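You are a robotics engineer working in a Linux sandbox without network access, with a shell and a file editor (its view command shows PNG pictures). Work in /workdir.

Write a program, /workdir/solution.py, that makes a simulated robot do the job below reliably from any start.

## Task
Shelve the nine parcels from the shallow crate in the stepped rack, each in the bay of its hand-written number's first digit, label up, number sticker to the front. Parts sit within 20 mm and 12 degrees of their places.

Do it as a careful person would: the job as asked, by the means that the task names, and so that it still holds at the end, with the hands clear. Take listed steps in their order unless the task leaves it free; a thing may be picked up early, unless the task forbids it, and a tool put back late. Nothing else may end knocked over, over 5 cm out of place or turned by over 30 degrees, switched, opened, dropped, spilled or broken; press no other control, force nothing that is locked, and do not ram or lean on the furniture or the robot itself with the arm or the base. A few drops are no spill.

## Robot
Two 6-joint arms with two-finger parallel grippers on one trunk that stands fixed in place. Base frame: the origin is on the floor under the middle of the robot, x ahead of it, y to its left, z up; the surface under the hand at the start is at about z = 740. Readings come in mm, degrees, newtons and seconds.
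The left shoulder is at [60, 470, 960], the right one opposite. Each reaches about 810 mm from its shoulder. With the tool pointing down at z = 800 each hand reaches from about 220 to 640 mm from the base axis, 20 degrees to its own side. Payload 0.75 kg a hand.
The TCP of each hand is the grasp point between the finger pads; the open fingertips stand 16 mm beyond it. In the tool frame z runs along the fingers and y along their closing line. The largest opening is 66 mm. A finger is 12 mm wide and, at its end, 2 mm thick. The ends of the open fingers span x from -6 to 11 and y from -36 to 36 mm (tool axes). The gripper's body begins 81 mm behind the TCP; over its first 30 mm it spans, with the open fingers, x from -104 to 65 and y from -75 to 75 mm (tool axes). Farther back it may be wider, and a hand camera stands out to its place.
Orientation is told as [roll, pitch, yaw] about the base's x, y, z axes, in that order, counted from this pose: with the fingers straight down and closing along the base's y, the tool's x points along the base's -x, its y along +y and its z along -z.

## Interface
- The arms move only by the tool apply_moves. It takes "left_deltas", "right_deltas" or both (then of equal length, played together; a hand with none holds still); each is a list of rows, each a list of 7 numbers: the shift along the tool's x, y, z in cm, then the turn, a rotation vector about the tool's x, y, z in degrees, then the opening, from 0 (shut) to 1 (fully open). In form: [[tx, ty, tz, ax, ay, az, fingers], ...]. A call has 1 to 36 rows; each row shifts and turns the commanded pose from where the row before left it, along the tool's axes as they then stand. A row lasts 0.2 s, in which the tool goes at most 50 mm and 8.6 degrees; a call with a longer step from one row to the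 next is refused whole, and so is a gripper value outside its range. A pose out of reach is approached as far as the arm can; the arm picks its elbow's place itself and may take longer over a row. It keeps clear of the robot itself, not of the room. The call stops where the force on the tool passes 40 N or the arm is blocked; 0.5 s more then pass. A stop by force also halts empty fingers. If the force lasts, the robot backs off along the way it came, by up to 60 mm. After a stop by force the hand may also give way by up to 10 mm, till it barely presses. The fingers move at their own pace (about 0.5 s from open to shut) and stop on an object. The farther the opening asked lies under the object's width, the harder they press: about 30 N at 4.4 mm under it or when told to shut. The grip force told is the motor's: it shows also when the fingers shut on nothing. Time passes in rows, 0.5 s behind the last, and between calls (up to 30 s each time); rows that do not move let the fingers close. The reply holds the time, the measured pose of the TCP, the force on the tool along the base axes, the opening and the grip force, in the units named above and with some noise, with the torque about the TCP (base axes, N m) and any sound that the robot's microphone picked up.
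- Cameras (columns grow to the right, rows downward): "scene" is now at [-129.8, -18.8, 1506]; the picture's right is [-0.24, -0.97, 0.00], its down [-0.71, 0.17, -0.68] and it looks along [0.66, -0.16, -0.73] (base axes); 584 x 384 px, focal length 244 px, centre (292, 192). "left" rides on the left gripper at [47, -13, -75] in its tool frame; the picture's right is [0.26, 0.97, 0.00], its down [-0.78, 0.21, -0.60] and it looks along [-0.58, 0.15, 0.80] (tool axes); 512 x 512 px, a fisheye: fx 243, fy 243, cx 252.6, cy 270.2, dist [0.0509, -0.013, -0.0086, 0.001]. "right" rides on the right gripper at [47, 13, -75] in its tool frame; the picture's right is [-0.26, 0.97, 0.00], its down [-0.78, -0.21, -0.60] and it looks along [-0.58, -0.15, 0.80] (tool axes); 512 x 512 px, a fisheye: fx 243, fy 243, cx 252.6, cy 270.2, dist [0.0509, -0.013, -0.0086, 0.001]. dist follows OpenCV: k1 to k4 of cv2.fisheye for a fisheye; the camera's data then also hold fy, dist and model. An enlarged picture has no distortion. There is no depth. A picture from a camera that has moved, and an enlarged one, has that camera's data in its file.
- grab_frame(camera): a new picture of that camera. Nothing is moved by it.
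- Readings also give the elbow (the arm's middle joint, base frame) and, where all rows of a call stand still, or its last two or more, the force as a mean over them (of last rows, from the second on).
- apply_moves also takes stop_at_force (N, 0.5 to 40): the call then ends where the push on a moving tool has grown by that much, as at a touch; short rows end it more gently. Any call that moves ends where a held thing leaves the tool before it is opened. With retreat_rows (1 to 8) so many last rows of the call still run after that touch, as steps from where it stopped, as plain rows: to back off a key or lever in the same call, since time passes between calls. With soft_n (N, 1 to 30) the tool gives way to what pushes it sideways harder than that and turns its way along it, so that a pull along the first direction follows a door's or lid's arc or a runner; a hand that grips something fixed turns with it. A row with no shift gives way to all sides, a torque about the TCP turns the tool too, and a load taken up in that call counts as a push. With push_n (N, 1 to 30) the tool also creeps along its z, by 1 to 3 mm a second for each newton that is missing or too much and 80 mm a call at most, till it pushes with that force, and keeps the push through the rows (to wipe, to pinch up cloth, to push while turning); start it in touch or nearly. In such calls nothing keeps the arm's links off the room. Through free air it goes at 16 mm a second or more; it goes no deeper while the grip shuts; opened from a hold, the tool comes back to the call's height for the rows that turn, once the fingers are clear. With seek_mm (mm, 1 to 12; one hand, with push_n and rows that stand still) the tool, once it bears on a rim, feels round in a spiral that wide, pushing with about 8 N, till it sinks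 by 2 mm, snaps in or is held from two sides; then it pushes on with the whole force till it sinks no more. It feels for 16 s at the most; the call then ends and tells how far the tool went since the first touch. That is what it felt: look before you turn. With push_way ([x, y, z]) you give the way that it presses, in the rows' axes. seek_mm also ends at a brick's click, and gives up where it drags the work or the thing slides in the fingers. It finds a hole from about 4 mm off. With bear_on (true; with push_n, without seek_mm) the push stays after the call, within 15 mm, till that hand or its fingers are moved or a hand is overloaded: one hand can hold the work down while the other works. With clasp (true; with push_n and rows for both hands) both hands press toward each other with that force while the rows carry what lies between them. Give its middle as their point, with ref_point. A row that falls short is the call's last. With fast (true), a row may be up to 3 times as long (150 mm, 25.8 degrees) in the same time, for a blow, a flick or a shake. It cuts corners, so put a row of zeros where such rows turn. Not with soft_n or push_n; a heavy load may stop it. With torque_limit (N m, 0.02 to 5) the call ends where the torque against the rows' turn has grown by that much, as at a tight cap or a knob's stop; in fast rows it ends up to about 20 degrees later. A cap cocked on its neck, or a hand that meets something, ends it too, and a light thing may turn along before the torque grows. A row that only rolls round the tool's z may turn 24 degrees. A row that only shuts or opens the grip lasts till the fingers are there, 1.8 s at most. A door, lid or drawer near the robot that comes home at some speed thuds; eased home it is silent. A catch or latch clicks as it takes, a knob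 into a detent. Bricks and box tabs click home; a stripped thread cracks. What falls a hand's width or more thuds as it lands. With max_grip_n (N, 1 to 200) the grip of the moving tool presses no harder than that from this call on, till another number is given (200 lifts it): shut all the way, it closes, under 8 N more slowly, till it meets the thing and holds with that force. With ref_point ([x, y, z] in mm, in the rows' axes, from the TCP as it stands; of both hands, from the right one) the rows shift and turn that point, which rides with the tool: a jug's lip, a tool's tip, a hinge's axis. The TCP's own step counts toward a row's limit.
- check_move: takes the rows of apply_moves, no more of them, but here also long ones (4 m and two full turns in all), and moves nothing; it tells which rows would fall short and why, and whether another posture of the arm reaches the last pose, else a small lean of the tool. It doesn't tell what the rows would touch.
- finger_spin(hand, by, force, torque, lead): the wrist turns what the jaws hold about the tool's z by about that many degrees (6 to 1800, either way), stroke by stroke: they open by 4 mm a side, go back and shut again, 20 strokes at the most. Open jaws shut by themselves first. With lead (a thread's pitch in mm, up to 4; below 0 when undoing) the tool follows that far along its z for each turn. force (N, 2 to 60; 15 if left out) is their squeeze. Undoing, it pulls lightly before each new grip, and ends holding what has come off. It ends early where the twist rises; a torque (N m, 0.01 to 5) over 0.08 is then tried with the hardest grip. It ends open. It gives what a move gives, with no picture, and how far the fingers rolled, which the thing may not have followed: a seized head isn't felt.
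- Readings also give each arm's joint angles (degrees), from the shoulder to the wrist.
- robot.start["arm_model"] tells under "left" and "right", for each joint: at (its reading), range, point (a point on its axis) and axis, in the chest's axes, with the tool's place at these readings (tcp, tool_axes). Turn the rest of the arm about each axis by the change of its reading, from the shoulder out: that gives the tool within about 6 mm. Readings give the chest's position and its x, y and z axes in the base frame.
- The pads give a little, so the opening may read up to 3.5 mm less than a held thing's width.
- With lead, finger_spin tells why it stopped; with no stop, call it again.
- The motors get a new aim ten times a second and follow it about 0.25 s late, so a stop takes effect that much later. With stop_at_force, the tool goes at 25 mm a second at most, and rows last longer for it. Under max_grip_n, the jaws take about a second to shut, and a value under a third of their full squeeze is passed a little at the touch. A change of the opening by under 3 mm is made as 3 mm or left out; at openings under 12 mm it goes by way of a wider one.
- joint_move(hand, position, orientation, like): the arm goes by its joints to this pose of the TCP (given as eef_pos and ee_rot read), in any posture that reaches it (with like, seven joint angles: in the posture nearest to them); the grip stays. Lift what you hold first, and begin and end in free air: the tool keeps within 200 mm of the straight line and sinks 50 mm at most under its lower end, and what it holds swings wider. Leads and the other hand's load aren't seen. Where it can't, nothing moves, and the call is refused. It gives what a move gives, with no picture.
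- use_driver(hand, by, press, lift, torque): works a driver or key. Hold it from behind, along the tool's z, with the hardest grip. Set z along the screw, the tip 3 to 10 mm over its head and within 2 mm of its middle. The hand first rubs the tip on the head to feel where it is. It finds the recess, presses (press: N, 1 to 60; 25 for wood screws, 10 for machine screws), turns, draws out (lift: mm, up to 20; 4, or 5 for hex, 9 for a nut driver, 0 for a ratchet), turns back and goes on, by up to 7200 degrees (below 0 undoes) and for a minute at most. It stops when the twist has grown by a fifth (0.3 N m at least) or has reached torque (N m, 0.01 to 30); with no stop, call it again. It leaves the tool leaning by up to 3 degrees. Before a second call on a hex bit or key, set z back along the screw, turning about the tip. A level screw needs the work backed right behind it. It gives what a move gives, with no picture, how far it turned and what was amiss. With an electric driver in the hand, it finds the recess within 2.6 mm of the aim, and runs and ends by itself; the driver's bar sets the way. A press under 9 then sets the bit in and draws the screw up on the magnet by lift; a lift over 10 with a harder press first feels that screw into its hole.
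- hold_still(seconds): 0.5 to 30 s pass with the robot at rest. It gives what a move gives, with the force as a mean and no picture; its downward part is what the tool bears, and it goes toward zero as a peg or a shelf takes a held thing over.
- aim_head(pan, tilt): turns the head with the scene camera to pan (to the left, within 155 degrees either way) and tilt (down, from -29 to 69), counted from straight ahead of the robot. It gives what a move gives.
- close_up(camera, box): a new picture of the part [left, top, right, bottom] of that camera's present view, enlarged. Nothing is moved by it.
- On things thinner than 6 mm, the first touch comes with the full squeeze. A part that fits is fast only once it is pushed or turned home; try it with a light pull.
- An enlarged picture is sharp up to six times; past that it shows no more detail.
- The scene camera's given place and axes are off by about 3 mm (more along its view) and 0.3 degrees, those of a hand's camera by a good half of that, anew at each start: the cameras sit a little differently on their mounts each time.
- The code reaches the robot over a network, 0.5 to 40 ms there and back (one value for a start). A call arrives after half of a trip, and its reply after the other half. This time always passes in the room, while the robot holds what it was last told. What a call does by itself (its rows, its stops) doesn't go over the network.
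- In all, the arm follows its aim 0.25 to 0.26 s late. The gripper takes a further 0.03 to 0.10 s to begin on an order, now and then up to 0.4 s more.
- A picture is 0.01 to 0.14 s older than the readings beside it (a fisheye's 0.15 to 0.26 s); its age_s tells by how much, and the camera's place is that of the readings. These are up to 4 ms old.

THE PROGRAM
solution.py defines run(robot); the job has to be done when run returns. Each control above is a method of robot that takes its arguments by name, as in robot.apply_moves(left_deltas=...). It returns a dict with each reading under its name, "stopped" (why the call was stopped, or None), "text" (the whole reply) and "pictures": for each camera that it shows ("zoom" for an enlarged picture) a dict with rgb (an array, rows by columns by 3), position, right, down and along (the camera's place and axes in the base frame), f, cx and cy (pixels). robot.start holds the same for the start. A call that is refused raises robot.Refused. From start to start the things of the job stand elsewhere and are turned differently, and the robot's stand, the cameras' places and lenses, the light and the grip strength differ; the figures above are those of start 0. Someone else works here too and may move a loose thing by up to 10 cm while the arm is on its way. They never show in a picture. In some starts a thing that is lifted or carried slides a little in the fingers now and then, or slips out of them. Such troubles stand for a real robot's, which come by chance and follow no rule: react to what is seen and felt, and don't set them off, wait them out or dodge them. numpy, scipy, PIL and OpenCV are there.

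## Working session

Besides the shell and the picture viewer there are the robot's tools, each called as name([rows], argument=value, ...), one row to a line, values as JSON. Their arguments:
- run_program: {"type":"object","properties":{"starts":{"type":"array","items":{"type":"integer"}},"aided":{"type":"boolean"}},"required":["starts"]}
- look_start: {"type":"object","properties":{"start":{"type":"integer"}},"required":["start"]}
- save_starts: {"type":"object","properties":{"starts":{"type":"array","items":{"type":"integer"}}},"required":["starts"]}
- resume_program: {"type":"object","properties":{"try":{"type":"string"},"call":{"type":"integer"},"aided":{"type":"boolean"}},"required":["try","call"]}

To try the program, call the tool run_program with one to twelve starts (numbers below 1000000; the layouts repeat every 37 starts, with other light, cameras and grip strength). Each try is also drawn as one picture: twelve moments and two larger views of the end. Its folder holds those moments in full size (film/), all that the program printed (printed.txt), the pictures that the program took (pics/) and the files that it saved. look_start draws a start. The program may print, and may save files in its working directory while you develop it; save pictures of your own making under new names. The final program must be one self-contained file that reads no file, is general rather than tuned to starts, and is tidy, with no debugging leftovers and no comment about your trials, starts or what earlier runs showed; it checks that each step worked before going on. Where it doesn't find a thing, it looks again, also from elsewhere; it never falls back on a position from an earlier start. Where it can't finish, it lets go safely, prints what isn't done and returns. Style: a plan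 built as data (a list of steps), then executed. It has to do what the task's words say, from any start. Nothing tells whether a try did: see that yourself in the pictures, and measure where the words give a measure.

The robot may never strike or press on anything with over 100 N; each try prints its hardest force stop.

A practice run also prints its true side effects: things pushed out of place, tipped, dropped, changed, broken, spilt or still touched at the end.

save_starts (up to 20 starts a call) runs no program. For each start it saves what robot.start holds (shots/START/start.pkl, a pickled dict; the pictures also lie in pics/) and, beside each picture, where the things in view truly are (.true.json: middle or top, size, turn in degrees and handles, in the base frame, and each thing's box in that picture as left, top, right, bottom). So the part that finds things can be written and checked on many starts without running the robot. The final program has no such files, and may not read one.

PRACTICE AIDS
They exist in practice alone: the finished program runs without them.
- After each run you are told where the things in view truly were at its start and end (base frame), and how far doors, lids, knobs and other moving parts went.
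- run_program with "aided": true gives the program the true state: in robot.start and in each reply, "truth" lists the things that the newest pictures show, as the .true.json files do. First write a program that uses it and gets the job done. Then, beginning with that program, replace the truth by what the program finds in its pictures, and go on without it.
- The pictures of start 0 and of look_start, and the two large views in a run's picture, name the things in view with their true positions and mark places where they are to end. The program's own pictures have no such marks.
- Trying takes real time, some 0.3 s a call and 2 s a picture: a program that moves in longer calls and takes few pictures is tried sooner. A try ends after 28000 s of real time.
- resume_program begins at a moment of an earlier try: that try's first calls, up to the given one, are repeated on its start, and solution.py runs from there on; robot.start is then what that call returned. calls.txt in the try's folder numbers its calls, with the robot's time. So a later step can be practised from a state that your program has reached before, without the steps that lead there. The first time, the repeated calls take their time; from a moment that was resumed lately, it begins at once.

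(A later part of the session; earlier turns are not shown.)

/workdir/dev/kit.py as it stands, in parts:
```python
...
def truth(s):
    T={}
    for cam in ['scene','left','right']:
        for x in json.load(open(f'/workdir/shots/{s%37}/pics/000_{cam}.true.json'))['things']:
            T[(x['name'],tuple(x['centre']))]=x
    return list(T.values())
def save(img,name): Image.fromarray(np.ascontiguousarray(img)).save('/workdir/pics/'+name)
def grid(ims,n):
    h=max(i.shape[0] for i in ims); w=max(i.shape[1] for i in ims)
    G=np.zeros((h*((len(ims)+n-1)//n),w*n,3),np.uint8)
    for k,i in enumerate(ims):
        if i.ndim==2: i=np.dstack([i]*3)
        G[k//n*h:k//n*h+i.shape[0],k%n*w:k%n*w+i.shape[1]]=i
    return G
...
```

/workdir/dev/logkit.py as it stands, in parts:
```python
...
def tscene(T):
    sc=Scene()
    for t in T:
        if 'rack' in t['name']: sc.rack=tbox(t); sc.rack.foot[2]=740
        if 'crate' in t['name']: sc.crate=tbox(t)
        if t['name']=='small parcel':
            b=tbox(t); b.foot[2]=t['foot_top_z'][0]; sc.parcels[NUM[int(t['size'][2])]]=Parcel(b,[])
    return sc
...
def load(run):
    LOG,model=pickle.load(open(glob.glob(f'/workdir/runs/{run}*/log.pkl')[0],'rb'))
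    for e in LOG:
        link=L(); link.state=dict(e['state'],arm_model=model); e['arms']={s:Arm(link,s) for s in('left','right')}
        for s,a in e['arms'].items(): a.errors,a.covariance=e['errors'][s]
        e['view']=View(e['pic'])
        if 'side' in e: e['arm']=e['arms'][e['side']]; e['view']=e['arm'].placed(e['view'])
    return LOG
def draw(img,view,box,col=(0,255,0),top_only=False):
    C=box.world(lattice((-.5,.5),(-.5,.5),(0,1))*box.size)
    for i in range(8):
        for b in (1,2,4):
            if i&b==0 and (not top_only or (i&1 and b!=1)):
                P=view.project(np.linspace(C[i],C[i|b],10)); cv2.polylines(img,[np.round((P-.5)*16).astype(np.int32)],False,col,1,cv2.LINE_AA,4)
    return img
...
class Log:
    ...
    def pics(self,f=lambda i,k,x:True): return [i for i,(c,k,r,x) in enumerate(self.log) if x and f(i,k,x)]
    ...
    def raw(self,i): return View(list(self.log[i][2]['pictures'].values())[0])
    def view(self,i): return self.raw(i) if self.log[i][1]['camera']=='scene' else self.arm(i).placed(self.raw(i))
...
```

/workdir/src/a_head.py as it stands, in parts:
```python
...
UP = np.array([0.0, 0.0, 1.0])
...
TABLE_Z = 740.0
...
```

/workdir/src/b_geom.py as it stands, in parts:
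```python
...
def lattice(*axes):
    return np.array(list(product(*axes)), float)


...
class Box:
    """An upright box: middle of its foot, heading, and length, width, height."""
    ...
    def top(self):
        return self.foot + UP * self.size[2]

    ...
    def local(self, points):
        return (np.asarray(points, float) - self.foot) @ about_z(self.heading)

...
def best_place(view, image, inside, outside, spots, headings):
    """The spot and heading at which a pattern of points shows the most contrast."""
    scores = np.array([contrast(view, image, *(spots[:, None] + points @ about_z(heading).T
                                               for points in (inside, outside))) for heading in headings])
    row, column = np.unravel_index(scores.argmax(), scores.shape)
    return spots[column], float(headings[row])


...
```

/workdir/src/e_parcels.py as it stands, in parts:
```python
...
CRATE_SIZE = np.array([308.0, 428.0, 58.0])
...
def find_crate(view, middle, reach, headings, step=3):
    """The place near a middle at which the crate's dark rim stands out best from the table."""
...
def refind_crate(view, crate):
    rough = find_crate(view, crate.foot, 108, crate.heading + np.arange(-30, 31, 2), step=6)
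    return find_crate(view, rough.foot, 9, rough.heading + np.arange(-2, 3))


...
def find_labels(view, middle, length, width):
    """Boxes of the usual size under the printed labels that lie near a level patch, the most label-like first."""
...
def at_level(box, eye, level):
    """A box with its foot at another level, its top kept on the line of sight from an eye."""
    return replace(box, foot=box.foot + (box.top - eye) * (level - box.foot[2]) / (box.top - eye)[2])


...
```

run_program(starts=[4,75,76,79,80,81,82,83], aided=true)

```text
start 4: the program ran to its end; ended at 725 s after 383 calls; force stops 0; side effects: none; picture: runs/019_start4/film.png
truly, at the start (base frame, mm): small parcel middle [555.0, -29.0, 776.0], turned -93.0 degrees; small parcel middle [412.0, -60.0, 784.0], turned 90.0 degrees; small parcel middle [558.0, 159.0, 774.0], turned -91.0 degrees; small parcel middle [417.0, 182.0, 780.0], turned -93.0 degrees; small parcel middle [553.0, -123.0, 778.0], turned 90.0 degrees; small parcel middle [415.0, 101.0, 786.0], turned -91.0 degrees; small parcel middle [557.0, 65.0, 782.0], turned 87.0 degrees; small parcel middle [411.0, -140.0, 775.0], turned -90.0 degrees; small parcel middle [414.0, 21.0, 773.0], turned -91.0 degrees; shallow parcel crate middle [485.0, 19.0, 769.0], turned -91.0 degrees; battery cover middle [330.0, 345.0, 748.0], turned -3.0 degrees; stepped parcel rack middle [465.0, -425.0, 842.0], turned -90.0 degrees; battery cover middle [420.0, 345.0, 748.0], turned 3.0 degrees
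truly, at the end (base frame, mm): small parcel middle [398.0, -273.0, 811.0], turned -89.0 degrees; small parcel middle [397.0, -349.0, 819.0], turned -90.0 degrees; small parcel middle [399.0, -426.0, 809.0], turned -90.0 degrees; small parcel middle [397.0, -504.0, 815.0], turned -91.0 degrees; small parcel middle [397.0, -580.0, 813.0], turned -90.0 degrees; small parcel middle [535.0, -312.0, 886.0], turned -90.0 degrees; small parcel middle [532.0, -389.0, 882.0], turned -89.0 degrees; small parcel middle [534.0, -464.0, 875.0], turned -88.0 degrees; small parcel middle [536.0, -543.0, 873.0], turned -89.0 degrees; handheld scanner middle [381.0, 645.0, 751.0], turned -92.0 degrees; handheld scanner middle [381.0, 548.0, 751.0], turned -89.0 degrees; handheld scanner middle [381.0, 742.0, 751.0], turned -87.0 degrees; handheld scanner middle [381.0, 450.0, 751.0], turned -93.0 degrees; battery cover middle [330.0, 345.0, 748.0], turned -3.0 degrees; charging dock middle [545.0, 595.0, 761.0], turned -90.0 degrees; battery cover middle [420.0, 345.0, 748.0], turned 3.0 degrees
All nine parcels are shelved.

start 75: the program ran to its end; ended at 797 s after 421 calls; force stops 0; side effects: none; picture: runs/019_start75/film.png
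truly, at the start (base frame, mm): small parcel middle [534.0, 17.0, 776.0], turned -90.0 degrees; small parcel middle [393.0, -21.0, 784.0], turned 93.0 degrees; small parcel middle [528.0, 204.0, 774.0], turned -88.0 degrees; small parcel middle [386.0, 220.0, 780.0], turned -90.0 degrees; small parcel middle [537.0, -77.0, 778.0], turned 93.0 degrees; small parcel middle [388.0, 140.0, 786.0], turned -88.0 degrees; small parcel middle [531.0, 110.0, 782.0], turned 90.0 degrees; small parcel middle [395.0, -102.0, 775.0], turned -87.0 degrees; small parcel middle [391.0, 59.0, 773.0], turned -88.0 degrees; stepped parcel rack middle [416.0, -375.0, 842.0], turned -90.0 degrees; shallow parcel crate middle [462.0, 61.0, 769.0], turned -88.0 degrees; battery cover middle [280.0, 395.0, 748.0], turned -3.0 degrees
truly, at the end (base frame, mm): small parcel middle [346.0, -221.0, 811.0], turned -90.0 degrees; small parcel middle [346.0, -298.0, 819.0], turned -90.0 degrees; small parcel middle [350.0, -373.0, 809.0], turned -90.0 degrees; small parcel middle [347.0, -451.0, 815.0], turned -91.0 degrees; small parcel middle [346.0, -529.0, 813.0], turned -90.0 degrees; small parcel middle [486.0, -261.0, 886.0], turned -90.0 degrees; small parcel middle [483.0, -337.0, 882.0], turned -90.0 degrees; small parcel middle [483.0, -414.0, 875.0], turned -89.0 degrees; small parcel middle [484.0, -490.0, 873.0], turned -90.0 degrees; handheld scanner middle [331.0, 598.0, 751.0], turned -89.0 degrees; handheld scanner middle [331.0, 695.0, 751.0], turned -92.0 degrees; handheld scanner middle [331.0, 500.0, 751.0], turned -93.0 degrees; handheld scanner middle [331.0, 792.0, 751.0], turned -87.0 degrees; battery cover middle [280.0, 395.0, 748.0], turned -3.0 degrees; battery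 cover middle [370.0, 395.0, 748.0], turned 3.0 degrees; charging dock middle [495.0, 645.0, 761.0], turned -90.0 degrees
All nine parcels are shelved.

start 76: the program ran to its end; ended at 741 s after 399 calls; force stops 0; side effects: none; picture: runs/019_start76/film.png
truly, at the start (base frame, mm): small parcel middle [486.0, 36.0, 776.0], turned -104.0 degrees; small parcel middle [340.0, 33.0, 784.0], turned 79.0 degrees; small parcel middle [525.0, 220.0, 774.0], turned -102.0 degrees; small parcel middle [391.0, 269.0, 780.0], turned -104.0 degrees; small parcel middle [466.0, -56.0, 778.0], turned 79.0 degrees; small parcel middle [374.0, 191.0, 786.0], turned -102.0 degrees; small parcel middle [505.0, 128.0, 782.0], turned 76.0 degrees; small parcel middle [323.0, -45.0, 775.0], turned -101.0 degrees; small parcel middle [357.0, 112.0, 773.0], turned -102.0 degrees; shallow parcel crate middle [426.0, 97.0, 769.0], turned -102.0 degrees; battery cover middle [410.0, 395.0, 748.0], turned 1.0 degrees; battery cover middle [320.0, 395.0, 748.0], turned 3.0 degrees; stepped parcel rack middle [366.0, -375.0, 842.0], turned -90.0 degrees; battery cover middle [500.0, 395.0, 748.0], turned -1.0 degrees; battery cover middle [230.0, 395.0, 748.0], turned -3.0 degrees; handheld scanner middle [281.0, 500.0, 751.0], turned -93.0 degrees
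truly, at the end (base frame, mm): small parcel middle [295.0, -222.0, 811.0], turned -89.0 degrees; small parcel middle [300.0, -294.0, 819.0], turned -90.0 degrees; small parcel middle [298.0, -374.0, 809.0], turned -89.0 degrees; small parcel middle [297.0, -450.0, 815.0], turned -90.0 degrees; small parcel middle [295.0, -527.0, 813.0], turned -89.0 degrees; small parcel middle [433.0, -259.0, 886.0], turned -90.0 degrees; small parcel middle [435.0, -334.0, 882.0], turned -90.0 degrees; small parcel middle [435.0, -412.0, 875.0], turned -89.0 degrees; small parcel middle [434.0, -489.0, 873.0], turned -90.0 degrees; handheld scanner middle [281.0, 598.0, 751.0], turned -89.0 degrees; handheld scanner middle [281.0, 695.0, 751.0], turned -92.0 degrees; handheld scanner middle [281.0, 500.0, 751.0], turned -93.0 degrees; charging dock middle [445.0, 645.0, 761.0], turned -90.0 degrees; handheld scanner middle [281.0, 792.0, 751.0], turned -87.0 degrees; battery cover middle [320.0, 395.0, 748.0], turned 3.0 degrees; battery cover middle [230.0, 395.0, 748.0], turned -3.0 degrees
All nine parcels are shelved.

start 79: the program ran to its end; ended at 864 s after 454 calls; force stops 0; side effects: none; picture: runs/019_start79/film.png
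truly, at the start (base frame, mm): small parcel middle [451.0, 135.0, 776.0], turned -88.0 degrees; small parcel middle [311.0, 93.0, 784.0], turned 95.0 degrees; small parcel middle [439.0, 322.0, 774.0], turned -86.0 degrees; small parcel middle [296.0, 334.0, 780.0], turned -88.0 degrees; small parcel middle [456.0, 41.0, 778.0], turned 95.0 degrees; small parcel middle [301.0, 253.0, 786.0], turned -86.0 degrees; small parcel middle [445.0, 229.0, 782.0], turned 92.0 degrees; small parcel middle [316.0, 12.0, 775.0], turned -85.0 degrees; small parcel middle [306.0, 173.0, 773.0], turned -86.0 degrees; stepped parcel rack middle [365.0, -275.0, 842.0], turned -90.0 degrees; shallow parcel crate middle [377.0, 177.0, 769.0], turned -86.0 degrees
truly, at the end (base frame, mm): small parcel middle [295.0, -121.0, 811.0], turned -90.0 degrees; small parcel middle [295.0, -196.0, 819.0], turned -89.0 degrees; small parcel middle [295.0, -273.0, 809.0], turned -90.0 degrees; small parcel middle [291.0, -350.0, 815.0], turned -90.0 degrees; small parcel middle [293.0, -425.0, 813.0], turned -90.0 degrees; small parcel middle [434.0, -157.0, 886.0], turned -90.0 degrees; small parcel middle [432.0, -235.0, 882.0], turned -89.0 degrees; small parcel middle [431.0, -311.0, 875.0], turned -88.0 degrees; small parcel middle [434.0, -387.0, 873.0], turned -89.0 degrees; handheld scanner middle [281.0, 600.0, 751.0], turned -93.0 degrees; handheld scanner middle [281.0, 698.0, 751.0], turned -89.0 degrees; battery cover middle [320.0, 495.0, 748.0], turned 3.0 degrees; battery cover middle [230.0, 495.0, 748.0], turned -3.0 degrees; battery cover middle [410.0, 495.0, 748.0], turned 1.0 degrees; handheld scanner middle [281.0, 795.0, 751.0], turned -92.0 degrees; charging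 dock middle [445.0, 745.0, 761.0], turned -90.0 degrees
All nine parcels are shelved.

start 80: the program ran to its end; ended at 839 s after 454 calls; force stops 0; side effects: none; picture: runs/019_start80/film.png
truly, at the start (base frame, mm): small parcel middle [497.0, 133.0, 776.0], turned -94.0 degrees; small parcel middle [354.0, 105.0, 784.0], turned 89.0 degrees; small parcel middle [504.0, 321.0, 774.0], turned -92.0 degrees; small parcel middle [363.0, 346.0, 780.0], turned -94.0 degrees; small parcel middle [493.0, 39.0, 778.0], turned 89.0 degrees; small parcel middle [360.0, 266.0, 786.0], turned -92.0 degrees; small parcel middle [501.0, 227.0, 782.0], turned 86.0 degrees; small parcel middle [350.0, 25.0, 775.0], turned -91.0 degrees; small parcel middle [357.0, 185.0, 773.0], turned -92.0 degrees; stepped parcel rack middle [416.0, -275.0, 842.0], turned -90.0 degrees; shallow parcel crate middle [428.0, 183.0, 769.0], turned -92.0 degrees
truly, at the end (base frame, mm): small parcel middle [345.0, -121.0, 811.0], turned -90.0 degrees; small parcel middle [346.0, -196.0, 819.0], turned -89.0 degrees; small parcel middle [347.0, -273.0, 809.0], turned -88.0 degrees; small parcel middle [344.0, -349.0, 815.0], turned -90.0 degrees; small parcel middle [347.0, -425.0, 813.0], turned -90.0 degrees; small parcel middle [487.0, -157.0, 886.0], turned -90.0 degrees; small parcel middle [481.0, -235.0, 882.0], turned -89.0 degrees; small parcel middle [483.0, -310.0, 875.0], turned -89.0 degrees; small parcel middle [482.0, -387.0, 873.0], turned -89.0 degrees; handheld scanner middle [331.0, 600.0, 751.0], turned -93.0 degrees; battery cover middle [280.0, 495.0, 748.0], turned -3.0 degrees; handheld scanner middle [331.0, 698.0, 751.0],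 turned -89.0 degrees; battery cover middle [370.0, 495.0, 748.0], turned 3.0 degrees; handheld scanner middle [331.0, 795.0, 751.0], turned -92.0 degrees; battery cover middle [460.0, 495.0, 748.0], turned 1.0 degrees; charging dock middle [495.0, 745.0, 761.0], turned -90.0 degrees
All nine parcels are shelved.

start 81: the program ran to its end; ended at 827 s after 442 calls; force stops 0; side effects: none; picture: runs/019_start81/film.png
truly, at the start (base frame, mm): small parcel middle [500.0, 87.0, 776.0], turned -90.0 degrees; small parcel middle [359.0, 50.0, 784.0], turned 93.0 degrees; small parcel middle [496.0, 275.0, 774.0], turned -89.0 degrees; small parcel middle [353.0, 291.0, 780.0], turned -90.0 degrees; small parcel middle [503.0, -7.0, 778.0], turned 93.0 degrees; small parcel middle [355.0, 211.0, 786.0], turned -89.0 degrees; small parcel middle [498.0, 181.0, 782.0], turned 90.0 degrees; small parcel middle [361.0, -31.0, 775.0], turned -87.0 degrees; small parcel middle [357.0, 130.0, 773.0], turned -89.0 degrees; shallow parcel crate middle [428.0, 132.0, 769.0], turned -89.0 degrees; stepped parcel rack middle [416.0, -325.0, 842.0], turned -90.0 degrees; battery cover middle [280.0, 445.0, 748.0], turned -3.0 degrees; battery cover middle [370.0, 445.0, 748.0], turned 3.0 degrees
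truly, at the end (base frame, mm): small parcel middle [345.0, -172.0, 811.0], turned -90.0 degrees; small parcel middle [345.0, -246.0, 819.0], turned -90.0 degrees; small parcel middle [349.0, -323.0, 809.0], turned -88.0 degrees; small parcel middle [346.0, -399.0, 815.0], turned -91.0 degrees; small parcel middle [346.0, -477.0, 813.0], turned -90.0 degrees; small parcel middle [485.0, -207.0, 886.0], turned -90.0 degrees; small parcel middle [483.0, -286.0, 882.0], turned -90.0 degrees; small parcel middle [484.0, -360.0, 875.0], turned -88.0 degrees; small parcel middle [483.0, -437.0, 873.0], turned -91.0 degrees; handheld scanner middle [331.0, 648.0, 751.0], turned -89.0 degrees; handheld scanner middle [331.0, 550.0, 751.0], turned -93.0 degrees; handheld scanner middle [331.0, 745.0, 751.0], turned -92.0 degrees; battery cover middle [280.0, 445.0, 748.0], turned -3.0 degrees; battery cover middle [370.0, 445.0, 748.0], turned 3.0 degrees; charging dock middle [495.0, 695.0, 761.0], turned -90.0 degrees; battery cover middle [460.0, 445.0, 748.0], turned 1.0 degrees
All nine parcels are shelved.

start 82: the program ran to its end; ended at 739 s after 395 calls; force stops 0; side effects: none; picture: runs/019_start82/film.png
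truly, at the start (base frame, mm): small parcel middle [486.0, 31.0, 776.0], turned -96.0 degrees; small parcel middle [341.0, 9.0, 784.0], turned 87.0 degrees; small parcel middle [501.0, 218.0, 774.0], turned -95.0 degrees; small parcel middle [361.0, 250.0, 780.0], turned -96.0 degrees; small parcel middle [478.0, -63.0, 778.0], turned 87.0 degrees; small parcel middle [355.0, 170.0, 786.0], turned -95.0 degrees; small parcel middle [493.0, 125.0, 782.0], turned 84.0 degrees; small parcel middle [335.0, -71.0, 775.0], turned -93.0 degrees; small parcel middle [348.0, 90.0, 773.0], turned -95.0 degrees; shallow parcel crate middle [419.0, 84.0, 769.0], turned -95.0 degrees; stepped parcel rack middle [366.0, -375.0, 842.0], turned -90.0 degrees; battery cover middle [320.0, 395.0, 748.0], turned 3.0 degrees; battery cover middle [410.0, 395.0, 748.0], turned 1.0 degrees; battery cover middle [230.0, 395.0, 748.0], turned -3.0 degrees; battery cover middle [500.0, 395.0, 748.0], turned -1.0 degrees
truly, at the end (base frame, mm): small parcel middle [298.0, -219.0, 811.0], turned -90.0 degrees; small parcel middle [301.0, -298.0, 819.0], turned -91.0 degrees; small parcel middle [302.0, -372.0, 809.0], turned -90.0 degrees; small parcel middle [297.0, -447.0, 815.0], turned -91.0 degrees; small parcel middle [298.0, -525.0, 813.0], turned -89.0 degrees; small parcel middle [435.0, -257.0, 886.0], turned -90.0 degrees; small parcel middle [437.0, -334.0, 882.0], turned -90.0 degrees; small parcel middle [439.0, -408.0, 875.0], turned -88.0 degrees; small parcel middle [442.0, -487.0, 873.0], turned -89.0 degrees; handheld scanner middle [281.0, 598.0, 751.0], turned -89.0 degrees; handheld scanner middle [281.0, 695.0, 751.0], turned -92.0 degrees; handheld scanner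 middle [281.0, 500.0, 751.0], turned -93.0 degrees; charging dock middle [445.0, 645.0, 761.0], turned -90.0 degrees; handheld scanner middle [281.0, 792.0, 751.0], turned -87.0 degrees; battery cover middle [320.0, 395.0, 748.0], turned 3.0 degrees; battery cover middle [230.0, 395.0, 748.0], turned -3.0 degrees
All nine parcels are shelved.

start 83: the program ran to its end; ended at 773 s after 420 calls; force stops 0; side effects: none; picture: runs/019_start83/film.png
truly, at the start (base frame, mm): small parcel middle [453.0, 79.0, 776.0], turned -93.0 degrees; small parcel middle [310.0, 49.0, 784.0], turned 90.0 degrees; small parcel middle [457.0, 267.0, 774.0], turned -91.0 degrees; small parcel middle [316.0, 290.0, 780.0], turned -93.0 degrees; small parcel middle [450.0, -15.0, 778.0], turned 90.0 degrees; small parcel middle [314.0, 210.0, 786.0], turned -91.0 degrees; small parcel middle [455.0, 173.0, 782.0], turned 87.0 degrees; small parcel middle [308.0, -32.0, 775.0], turned -90.0 degrees; small parcel middle [312.0, 129.0, 773.0], turned -91.0 degrees; shallow parcel crate middle [383.0, 128.0, 769.0], turned -91.0 degrees; stepped parcel rack middle [365.0, -325.0, 842.0], turned -90.0 degrees; battery cover middle [320.0, 445.0, 748.0], turned 3.0 degrees
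truly, at the end (base frame, mm): small parcel middle [296.0, -172.0, 811.0], turned -90.0 degrees; small parcel middle [300.0, -243.0, 819.0], turned -90.0 degrees; small parcel middle [299.0, -324.0, 809.0], turned -89.0 degrees; small parcel middle [298.0, -400.0, 815.0], turned -90.0 degrees; small parcel middle [299.0, -479.0, 813.0], turned -90.0 degrees; small parcel middle [439.0, -210.0, 886.0], turned -90.0 degrees; small parcel middle [433.0, -288.0, 882.0], turned -90.0 degrees; small parcel middle [437.0, -362.0, 875.0], turned -89.0 degrees; small parcel middle [440.0, -441.0, 873.0], turned -90.0 degrees; handheld scanner middle [281.0, 648.0, 751.0], turned -89.0 degrees; handheld scanner middle [281.0, 550.0, 751.0], turned -93.0 degrees; handheld scanner middle [281.0, 745.0, 751.0], turned -92.0 degrees; battery cover middle [320.0, 445.0, 748.0], turned 3.0 degrees; battery cover middle [230.0, 445.0, 748.0], turned -3.0 degrees; charging dock middle [445.0, 695.0, 761.0], turned -90.0 degrees; battery cover middle [410.0, 445.0, 748.0], turned 1.0 degrees
All nine parcels are shelved.
```

```bash
cd /workdir; cp solution.py dev/solution_019.py; python dev/ev.py '019_*' | cut -c1-200; grep -h BARS runs/019_*/trace.txt | awk '{a=$2;b=$3; r=(a>b)?a/b:b/a; print r, $4}' | sort -n | head -5
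```

```text
===== /workdir/runs/019_start4
  37 read_labels None None False 0.0 ASSIGN_NUMBERS ([4, 6, 3, 7, 1, 9, 5, 2, 8], np.float64(2.8036807418785656))
PLAN r1@34 l3@10 r3@0 r2@0 l6@0 r6@0 l4b@0 r4@0 r5b@18 r5@0 r8@0 r9@26 l7b@34 r7@0
 147 pick left 6 False 0      SLID 0.66 [-1. -1. -4.] grip 14.9
 383 find_again None None False 0.0 AGAIN {4: [-4.0, 2.0], 6: [-7.0, 0.0], 3: [-2.0, 1.0], 7: [-7.0, 2.0], 1: [0.0, -0.0], 9: [-5.0, 2.0], 5: [0.0, -1.0], 2: [-1.0, -0.0], 8: [-5.0, 3.0]}
PLAN 
 383 find_again None None False 0.0 cpu 43.24125651
===== /workdir/runs/019_start75
  37 read_labels None None False 0.0 ASSIGN_NUMBERS ([4, 1, 6, 9, 3, 7, 2, 8, 5], np.float64(1.988161274698541))
PLAN l3@0 r3@0 r2@0 l1@42 r1@0 l7b@18 r7@0 l6@0 r6@0 l4b@0 r4@0 r5b@26 r5@0 r8@0 l9@0 r9@0
  52 relay left 3 False 0.0   SLID 0.93 [-0.5  5.   1. ] grip 6.6
 147 shelve right 1 False 0.0 SLID 0.94 [-0.5  3.5  0. ] grip 10.6
 192 shelve right 7 False 0.0 SLID 0.66 [-1.   6.5 -0. ] grip 7.5
 331 shelve right 5 False 0.0 SLID 0.96 [-0.5  6.5  1. ] grip 8.2
 403 shelve right 9 False 0.0 SLID 0.9 [-1.  4.  1.] grip 5.9
 418 find_again None None False 0.0 REFIND_CRATE (array([-24.,  -6.,   0.]), 0.0)
 421 find_again None None False 0.0 AGAIN {4: [2.0, -1.0], 1: [-0.0, 3.0], 6: [2.0, 1.0], 9: [1.0, -1.0], 3: [4.0, 1.0], 7: [1.0, 2.0], 2: [1.0, -0.0], 8: [1.0, -1.0], 5: [1.0, -3.0]}
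PLAN 
 421 find_again None None False 0.0 cpu 46.138791149
===== /workdir/runs/019_start76
  37 read_labels None None False 0.0 ASSIGN_NUMBERS ([9, 1, 4, 7, 6, 2, 3, 8, 5], np.float64(1.999971216700942))
PLAN l1@18 r1@0 l3@0 r3@0 r2@0 l7b@10 r7@0 l6@0 r6@0 l4@0 r4@0 r5@0 r8@0 l9@0 r9@0
 399 find_again None None False 0.0 AGAIN {9: [-1.0, 0.0], 1: [-1.0, 2.0], 4: [1.0, 0.0], 7: [1.0, 5.0], 6: [-1.0, 1.0], 2: [4.0, 4.0], 3: [1.0, -0.0], 8: [2.0, 2.0], 5: [-1.0, 0.0]}
PLAN 
 399 find_again None None False 0.0 cpu 44.238214499
===== /workdir/runs/019_start79
  37 read_labels None None False 0.0 ASSIGN_NUMBERS ([7, 6, 9, 1, 3, 4, 2, 5, 8], np.float64(2.0572479525836798))
PLAN l1@0 r1@0 l3@0 r3@0 l2@0 r2@0 l6@0 r6@0 l4b@0 r4@0 l5b@10 r5@0 r8@0 l9@0 r9@0 l7@0 r7@0
  62 pick right 1 False 0     LOCATE 0.98 shift [ 1.8 -8.1 -4. ] 0.0
 211 pick right 6 False 0     LOCATE 0.96 shift [ 1.  -9.3 -6. ] 0.5
 303 pick right 5 False 0     LOCATE 0.97 shift [ 5.2  8.7 -4. ] -0.5
 454 find_again None None False 0.0 AGAIN {7: [-8.0, 7.0], 6: [-7.0, 5.0], 9: [-7.0, 8.0], 1: [-4.0, 3.0], 3: [-5.0, 4.0], 4: [-8.0, 4.0], 2: [-5.0, 4.0], 5: [-5.0, 6.0], 8: [-9.0, 7.0]}
PLAN 
 454 find_again None None False 0.0 cpu 47.628019959
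===== /workdir/runs/019_start80
  37 read_labels None None False 0.0 ASSIGN_NUMBERS ([3, 9, 6, 1, 4, 7, 2, 8, 5], np.float64(2.1451481026090278))
PLAN l1@0 r1@0 l3@0 r3@0 l2@0 r2@0 l6@0 r6@0 l4@0 r4@0 l5b@26 r5@0 r8@10 l9@0 r9@0 l7b@0 r7@0
 454 find_again None None False 0.0 AGAIN {3: [-2.0, 2.0], 9: [-6.0, 4.0], 6: [-2.0, 4.0], 1: [-3.0, 2.0], 4: [-3.0, 3.0], 7: [-7.0, 2.0], 2: [-3.0, 3.0], 8: [-5.0, 5.0], 5: [-0.0, 4.0]}
PLAN 
 454 find_again None None False 0.0 cpu 47.542933008000006
===== /workdir/runs/019_start81
  37 read_labels None None False 0.0 ASSIGN_NUMBERS ([1, 4, 6, 9, 7, 3, 2, 5, 8], np.float64(2.3631062456061045))
PLAN l1@10 r1@0 l3@0 r3@0 l2@0 r2@0 r8@0 l7@0 r7@0 l6@0 r6@0 l4b@0 r4@0 r5b@34 r5@0 l9@0 r9@0
 442 find_again None None False 0.0 AGAIN {1: [-4.0, 3.0], 4: [-2.0, 4.0], 6: [-3.0, 5.0], 9: [-6.0, 6.0], 7: [-5.0, 4.0], 3: [-0.0, 3.0], 2: [-3.0, 3.0], 5: [-1.0, 2.0], 8: [-4.0, 7.0]}
PLAN 
 442 find_again None None False 0.0 cpu 46.960977183999994
===== /workdir/runs/019_start82
  37 read_labels None None False 0.0 ASSIGN_NUMBERS ([1, 7, 9, 6, 4, 3, 2, 8, 5], np.float64(1.9996397265516066))
PLAN l3@0 r3@0 r2@0 l1@26 r1@0 l6@0 r6@0 l4@0 r4@0 r8@0 r5@0 l9@0 r9@0 l7@0 r7@0
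 151 shelve right 1 False 0.0 TRUTH-OTHER 2 [ 301. -293.  819.  -89.    0.] -> [ 301. -298.  819.  -91.    0.]
 284 shelve right 5 False 0.0 SLID 0.55 [-0.5  2.  -1. ] grip 13.5
 395 find_again None None False 0.0 AGAIN {1: [2.0, 3.0], 7: [1.0, 2.0], 9: [5.0, 4.0], 6: [-1.0, 3.0], 4: [1.0, 5.0], 3: [4.0, 3.0], 2: [5.0, -1.0], 8: [3.0, 6.0], 5: [3.0, 3.0]}
PLAN 
 395 find_again None None False 0.0 cpu 45.046260347
===== /workdir/runs/019_start83
  37 read_labels None None False 0.0 ASSIGN_NUMBERS ([9, 1, 7, 3, 4, 6, 2, 8, 5], np.float64(3.4832570634389413))
PLAN l1@0 r1@0 l3@0 r3@0 r2@0 l6@0 r6@0 l4@0 r4@0 r5b@26 r5@0 r8@0 l9@0 r9@0 l7@0 r7@0
 111 pick right 3 False 0     LOCATE 0.98 shift [-1. -9. -2.] -0.5
 227 pick right 4 False 0     LOCATE 0.97 shift [-0.6 -8.6 -2. ] 0.5
 420 find_again None None False 0.0 AGAIN {9: [4.0, -0.0], 1: [-0.0, 2.0], 7: [-3.0, 1.0], 3: [1.0, 2.0], 4: [1.0, 2.0], 6: [3.0, 1.0], 2: [3.0, 6.0], 8: [2.0, 3.0], 5: [3.0, -1.0]}
PLAN 
 420 find_again None None False 0.0 cpu 45.757860673
1.6383 7
1.64583 7
1.66667 7
1.6875 7
1.73333 7
```

View /workdir/runs/019_start75/film.png

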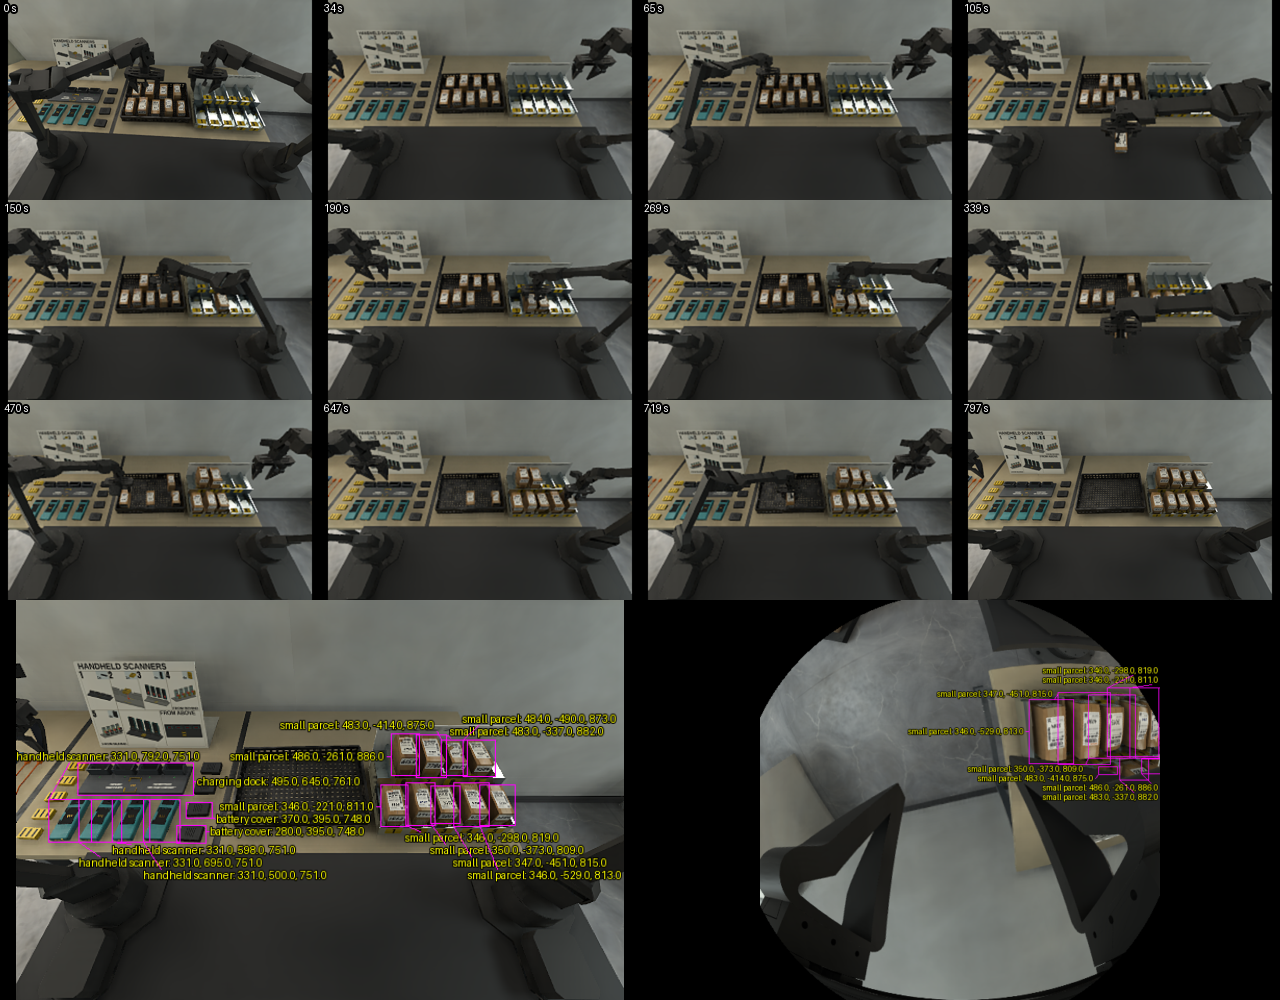

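```bash
cd /workdir && grep -h "TRUTH.*crate\|TRUTH.*rack" runs/019_*/trace.txt | head; grep -h SQUINT runs/019_*/trace.txt | awk '{k=$2; last[k]=$0} /left \[[^ ]*\]|left \[ *[-0-9.]* *\]/{ } END{}' ; for d in runs/019_*; do echo $d; grep "SQUINT left" $d/trace.txt | tail -1;  grep "SQUINT right" $d/trace.txt | tail -1; done; cat runs/019_start75/printed.txt | tail -5; ls runs/019_start75
```

```text
runs/019_start4
      SQUINT left [-1.3 -0.9  0.1 -1. ]
      SQUINT right [-2.9 -2.6 -2.9 -2.5 -1.7 -1.7 -2.  -1.4 -1.7 -0.4]
runs/019_start75
      SQUINT left [-2.3 -2.5 -2.3 -0.3 -1.2]
      SQUINT right [-1.2 -2.  -0.5  0.7 -1.  -1.6 -0.1 -1.4  0.  -0.5]
runs/019_start76
      SQUINT left [-0.2 -0.3 -0.7 -0.8 -1.   0. ]
      SQUINT right [-0.3 -1.3 -1.   0.5 -1.  -0.7 -0.9  0.5 -0.2]
runs/019_start79
      SQUINT left [-2.6 -2.8 -2.9 -3.  -1.4 -1.  -2.  -1.1]
      SQUINT right [ 1.3 -0.1  0.  -0.4  0.2  0.6  1.8  1.   2.3]
runs/019_start80
      SQUINT left [-0.7 -0.7 -0.9 -1.6 -1.1 -0.2 -0.5  1.2]
      SQUINT right [ 0.4 -0.3 -0.  -0.6 -0.1  0.7  1.1  0.  -0.2]
runs/019_start81
      SQUINT left [ 0.9  0.4 -0.5  1.  -0.7  0.9  0.9]
      SQUINT right [ 1.   0.8 -0.3  1.8  2.   0.2  0.3  2.   0.1  1.1]
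runs/019_start82
      SQUINT left [-1.1 -1.1 -1.  -1.1 -0.1 -1.2]
      SQUINT right [-0.6 -0.  -0.3 -1.3 -0.6  0.6  0.3  0.1 -0.8]
runs/019_start83
      SQUINT left [-1.3 -1.9 -1.7 -2.  -1.  -0.2]
      SQUINT right [-0.6 -1.2 -1.8 -1.7 -1.5 -0.3 -1.3 -0.3 -0.1  0.5]
All nine parcels are shelved.
calls.txt
film
film.png
log.pkl
pics
printed.txt
solution.py
trace.txt
```

```bash
cd /workdir && cat > dev/t19.py <<'E'
from logkit import *
ims=[]
for d in sorted(glob.glob('/workdir/runs/019*/log.pkl')):
    run=d.split('/')[-2]; A=Log(run); sc=tscene(truth(A.seed)); sc.crate.foot[2]=740
    i=A.pics(lambda i,k,x:x['step']['action']=='find_parcels')[-1]; v=A.raw(i)
    mid=np.mean([b.top[:2] for b in find_labels(v,sc.crate.foot+UP*73,440,560)],axis=0)
    c=find_crate(v,mid,45,sc.crate.heading+np.arange(-8,9))
    j=A.pics(lambda i,k,x:x['step']['action']=='find_again')[0]; w=A.raw(j); c2=refind_crate(w,c)
    print(run,sc.crate.local(c.foot)[:2],round(c.heading-sc.crate.heading),sc.crate.local(c2.foot)[:2],round(c2.heading-sc.crate.heading))
    if A.seed in (75,):
        ims+= [draw(draw(v.rgb.copy(),v,c),v,sc.crate,(255,0,0)),draw(draw(w.rgb.copy(),w,c2),w,sc.crate,(255,0,0))]
save(grid(ims,2),'a.png')
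E
python dev/t19.py
```

```text
019_start4 [-6.66 -4.96] 0 [-6.66 -4.96] 0
019_start75 [-1.84 -4.58] 1 [-4.84 -4.48] 0
019_start76 [ 1.91 -3.89] 0 [-0.41 -7.45] 0
019_start79 [-17.29 -11.29] -1 [-17.29 -11.29] -1
019_start80 [ -8.49 -16.81] 0 [ -8.49 -16.81] 0
019_start81 [-10.49 -11.1 ] 0 [-10.49 -11.1 ] 0
019_start82 [-2.77  5.85] 0 [-3.03  8.84] 0
019_start83 [ -6.71 -14.54] 0 [ -6.76 -11.54] -1
```

View /workdir/pics/a.png

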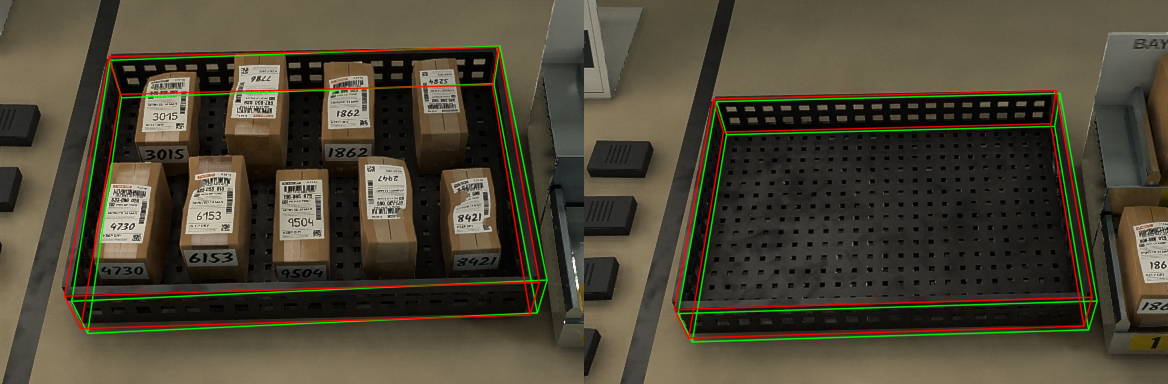

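```bash
cd /workdir && sed -i 's/if A.seed in (75,):/if A.seed in (79,80,83):/; s/ims+= \[draw(draw(v.rgb.copy(),v,c),v,sc.crate,(255,0,0)),.*/ims+= [draw(draw(v.rgb.copy(),v,c),v,sc.crate,(255,0,0))]/; s/grid(ims,2)/grid(ims,3)/' dev/t19.py && python dev/t19.py >/dev/null
```

```text
(no output)
```

View /workdir/pics/a.png

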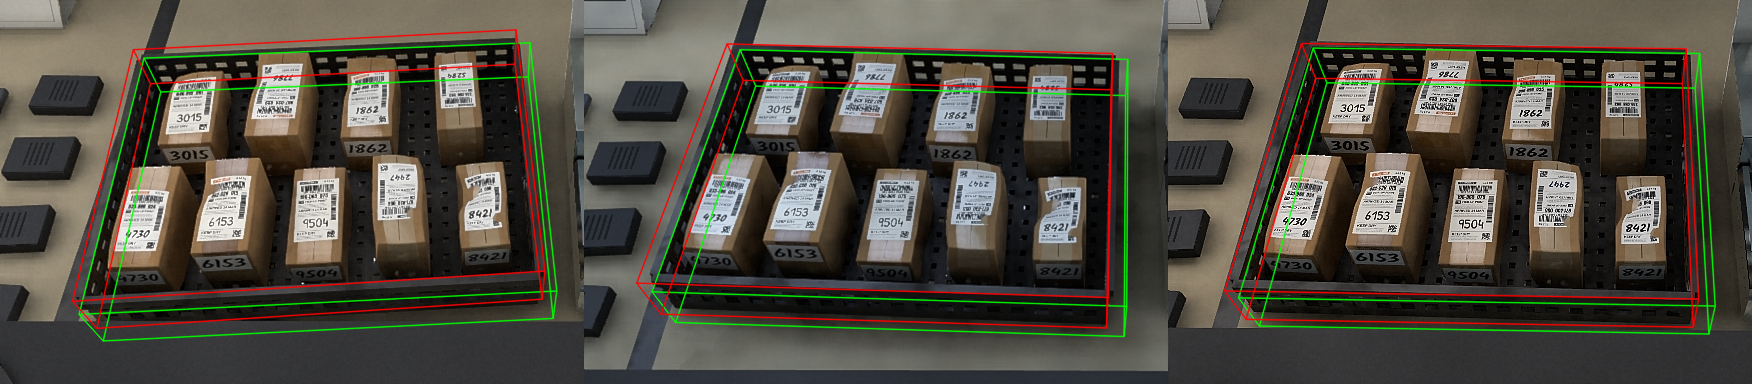

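```bash
cd /workdir && cat > dev/t19.py <<'E'
from logkit import *
import os
if not os.path.exists('/tmp/crate.pkl'):
  D=[]
  for d in sorted(glob.glob('/workdir/runs/01[789]*/log.pkl')):
    run=d.split('/')[-2]; A=Log(run); sc=tscene(truth(A.seed)); sc.crate.foot[2]=740
    i=A.pics(lambda i,k,x:x['step']['action']=='find_parcels')[-1 if run!='018_start4' else 1]; v=A.raw(i)
    Ls=find_labels(v,sc.crate.foot+UP*73,440,560)
    tops=np.array([at_level(p.box,v.position,813-p.box.size[2]).top for n,p in sorted(sc.parcels.items())])
    bias=np.mean([b.top for b in Ls],0)-tops.mean(0); true=replace(sc.crate,foot=sc.crate.foot+bias)
    D.append((run,v.__dict__,vars(true),0))
    J=[j for j in A.pics(lambda i,k,x:x['step']['action']=='find_again')]
    if J and run.startswith('019'): D.append((run,A.raw(J[0]).__dict__,vars(true),1))
  pickle.dump(D,open('/tmp/crate.pkl','wb'))
D=pickle.load(open('/tmp/crate.pkl','rb'))
def fc(view, middle, reach, headings, step, lo,hi,a,b,near,ch):
    spots = [*middle[:2], TABLE_Z] + lattice(*[np.arange(-reach, reach + 1, step)] * 2, [0])
    grey = cv2.GaussianBlur((view.rgb.max(-1) if ch else view.rgb[...,0]).astype(np.float32), (0, 0), 1.0)
    dark = -np.log(np.clip(grey / np.percentile(grey,70), lo, hi))
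    half, height = CRATE_SIZE[:2] / 2, CRATE_SIZE[2]
    run = np.linspace(-0.9, 0.9, 11)
    sides = np.vstack([lattice([1], run), lattice(run, [-1, 1])]+[lattice([-1], run)]*near)
    normals = np.where(np.abs(sides) == 1, sides, 0)
    rim = np.c_[sides * half - normals * a, np.full(len(sides), height)]
    hidden_foot = (normals * (middle[:2] + sides * half - view.position[:2])).sum(1) > 0
    beyond = np.c_[sides * half + normals * b, height * hidden_foot]
    return Box(*best_place(view, dark, rim, beyond, spots, headings), CRATE_SIZE)
for P in [(.5,.95,4,7,1,1),(.3,1,4,4,1,1),(.3,1,4,4,0,1),(.4,1,4,4,0,0),(.3,.8,4,4,0,0),(.3,.8,4,4,1,0),(.45,.8,4,4,0,0),(.4,.7,4,4,0,0)]:
    E=[]
    for run,vd,t,k in D:
        v=object.__new__(View); v.__dict__.update(vd); t=Box(**t)
        c=fc(v,t.foot+[7,-8,0],45,t.heading+np.arange(-6,7),3,*P); E.append([*t.local(c.foot)[:2],c.heading-t.heading])
    E=np.array(E); print(P,E.mean(0),E.std(0),np.abs(E).max(0))
E
python dev/t19.py
```

```text
(0.5, 0.95, 4, 7, 1, 1) [-10.36  -1.84  -0.14] [8.86 7.71 0.87] [29.16 18.86  2.  ]
(0.3, 1, 4, 4, 1, 1) [-20.29  -5.77  -0.05] [11.44  4.84  0.64] [31.91 11.5   1.  ]
(0.3, 1, 4, 4, 0, 1) [-3.18 -6.2   0.05] [2.39 3.63 0.64] [ 8.54 11.17  1.  ]
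(0.4, 1, 4, 4, 0, 0) [-2.26 -0.01  0.05] [1.9  8.04 0.47] [ 5.59 21.96  1.  ]
(0.3, 0.8, 4, 4, 0, 0) [-3.67 -7.68  0.05] [2.26 9.87 0.64] [ 8.54 50.14  1.  ]
(0.3, 0.8, 4, 4, 1, 0) [-15.24  -5.96   0.09] [11.21  3.82  0.6 ] [31.91 11.27  1.  ]
(0.45, 0.8, 4, 4, 0, 0) [-2.11 -3.84  0.09] [ 2.29 12.64  0.6 ] [ 7.27 50.14  1.  ]
(0.4, 0.7, 4, 4, 0, 0) [-2.99 -7.44  0.05] [2.5  9.89 0.56] [ 8.54 50.14  1.  ]
```

```bash
cd /workdir && sed -i 's/height \* hidden_foot\]/np.full(len(sides), height)]/; s/^for P in .*/for P in [(.3,1,4,4,0,1),(.3,1,3,3,0,1),(.2,1.2,3,3,0,1),(.2,1.2,3,3,0,0),(.35,1.2,3,3,0,1),(.35,1.2,3,5,0,0),(.35,1.2,2,2,0,1)]:/' dev/t19.py && python dev/t19.py
```

```text
(0.3, 1, 4, 4, 0, 1) [-3.13 -6.46  0.05] [2.38 3.71 0.64] [ 8.54 11.17  1.  ]
(0.3, 1, 3, 3, 0, 1) [-3.67 -6.44 -0.14] [5.6  3.93 0.55] [28.45 11.17  1.  ]
(0.2, 1.2, 3, 3, 0, 1) [-5.77 -6.93 -0.09] [8.96 4.03 0.51] [29.7  11.17  1.  ]
(0.2, 1.2, 3, 3, 0, 0) [-5.77 -6.93 -0.09] [8.96 4.03 0.51] [29.7  11.17  1.  ]
(0.35, 1.2, 3, 3, 0, 1) [-3.12 -1.65 -0.23] [5.84 9.13 0.52] [28.45 21.96  1.  ]
(0.35, 1.2, 3, 5, 0, 0) [-3.54 -0.36 -0.05] [1.85 8.95 0.64] [ 5.59 18.91  1.  ]
(0.35, 1.2, 2, 2, 0, 1) [-3.32 -5.89 -0.32] [ 5.38 12.04  0.55] [26.7  50.14  1.  ]
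```

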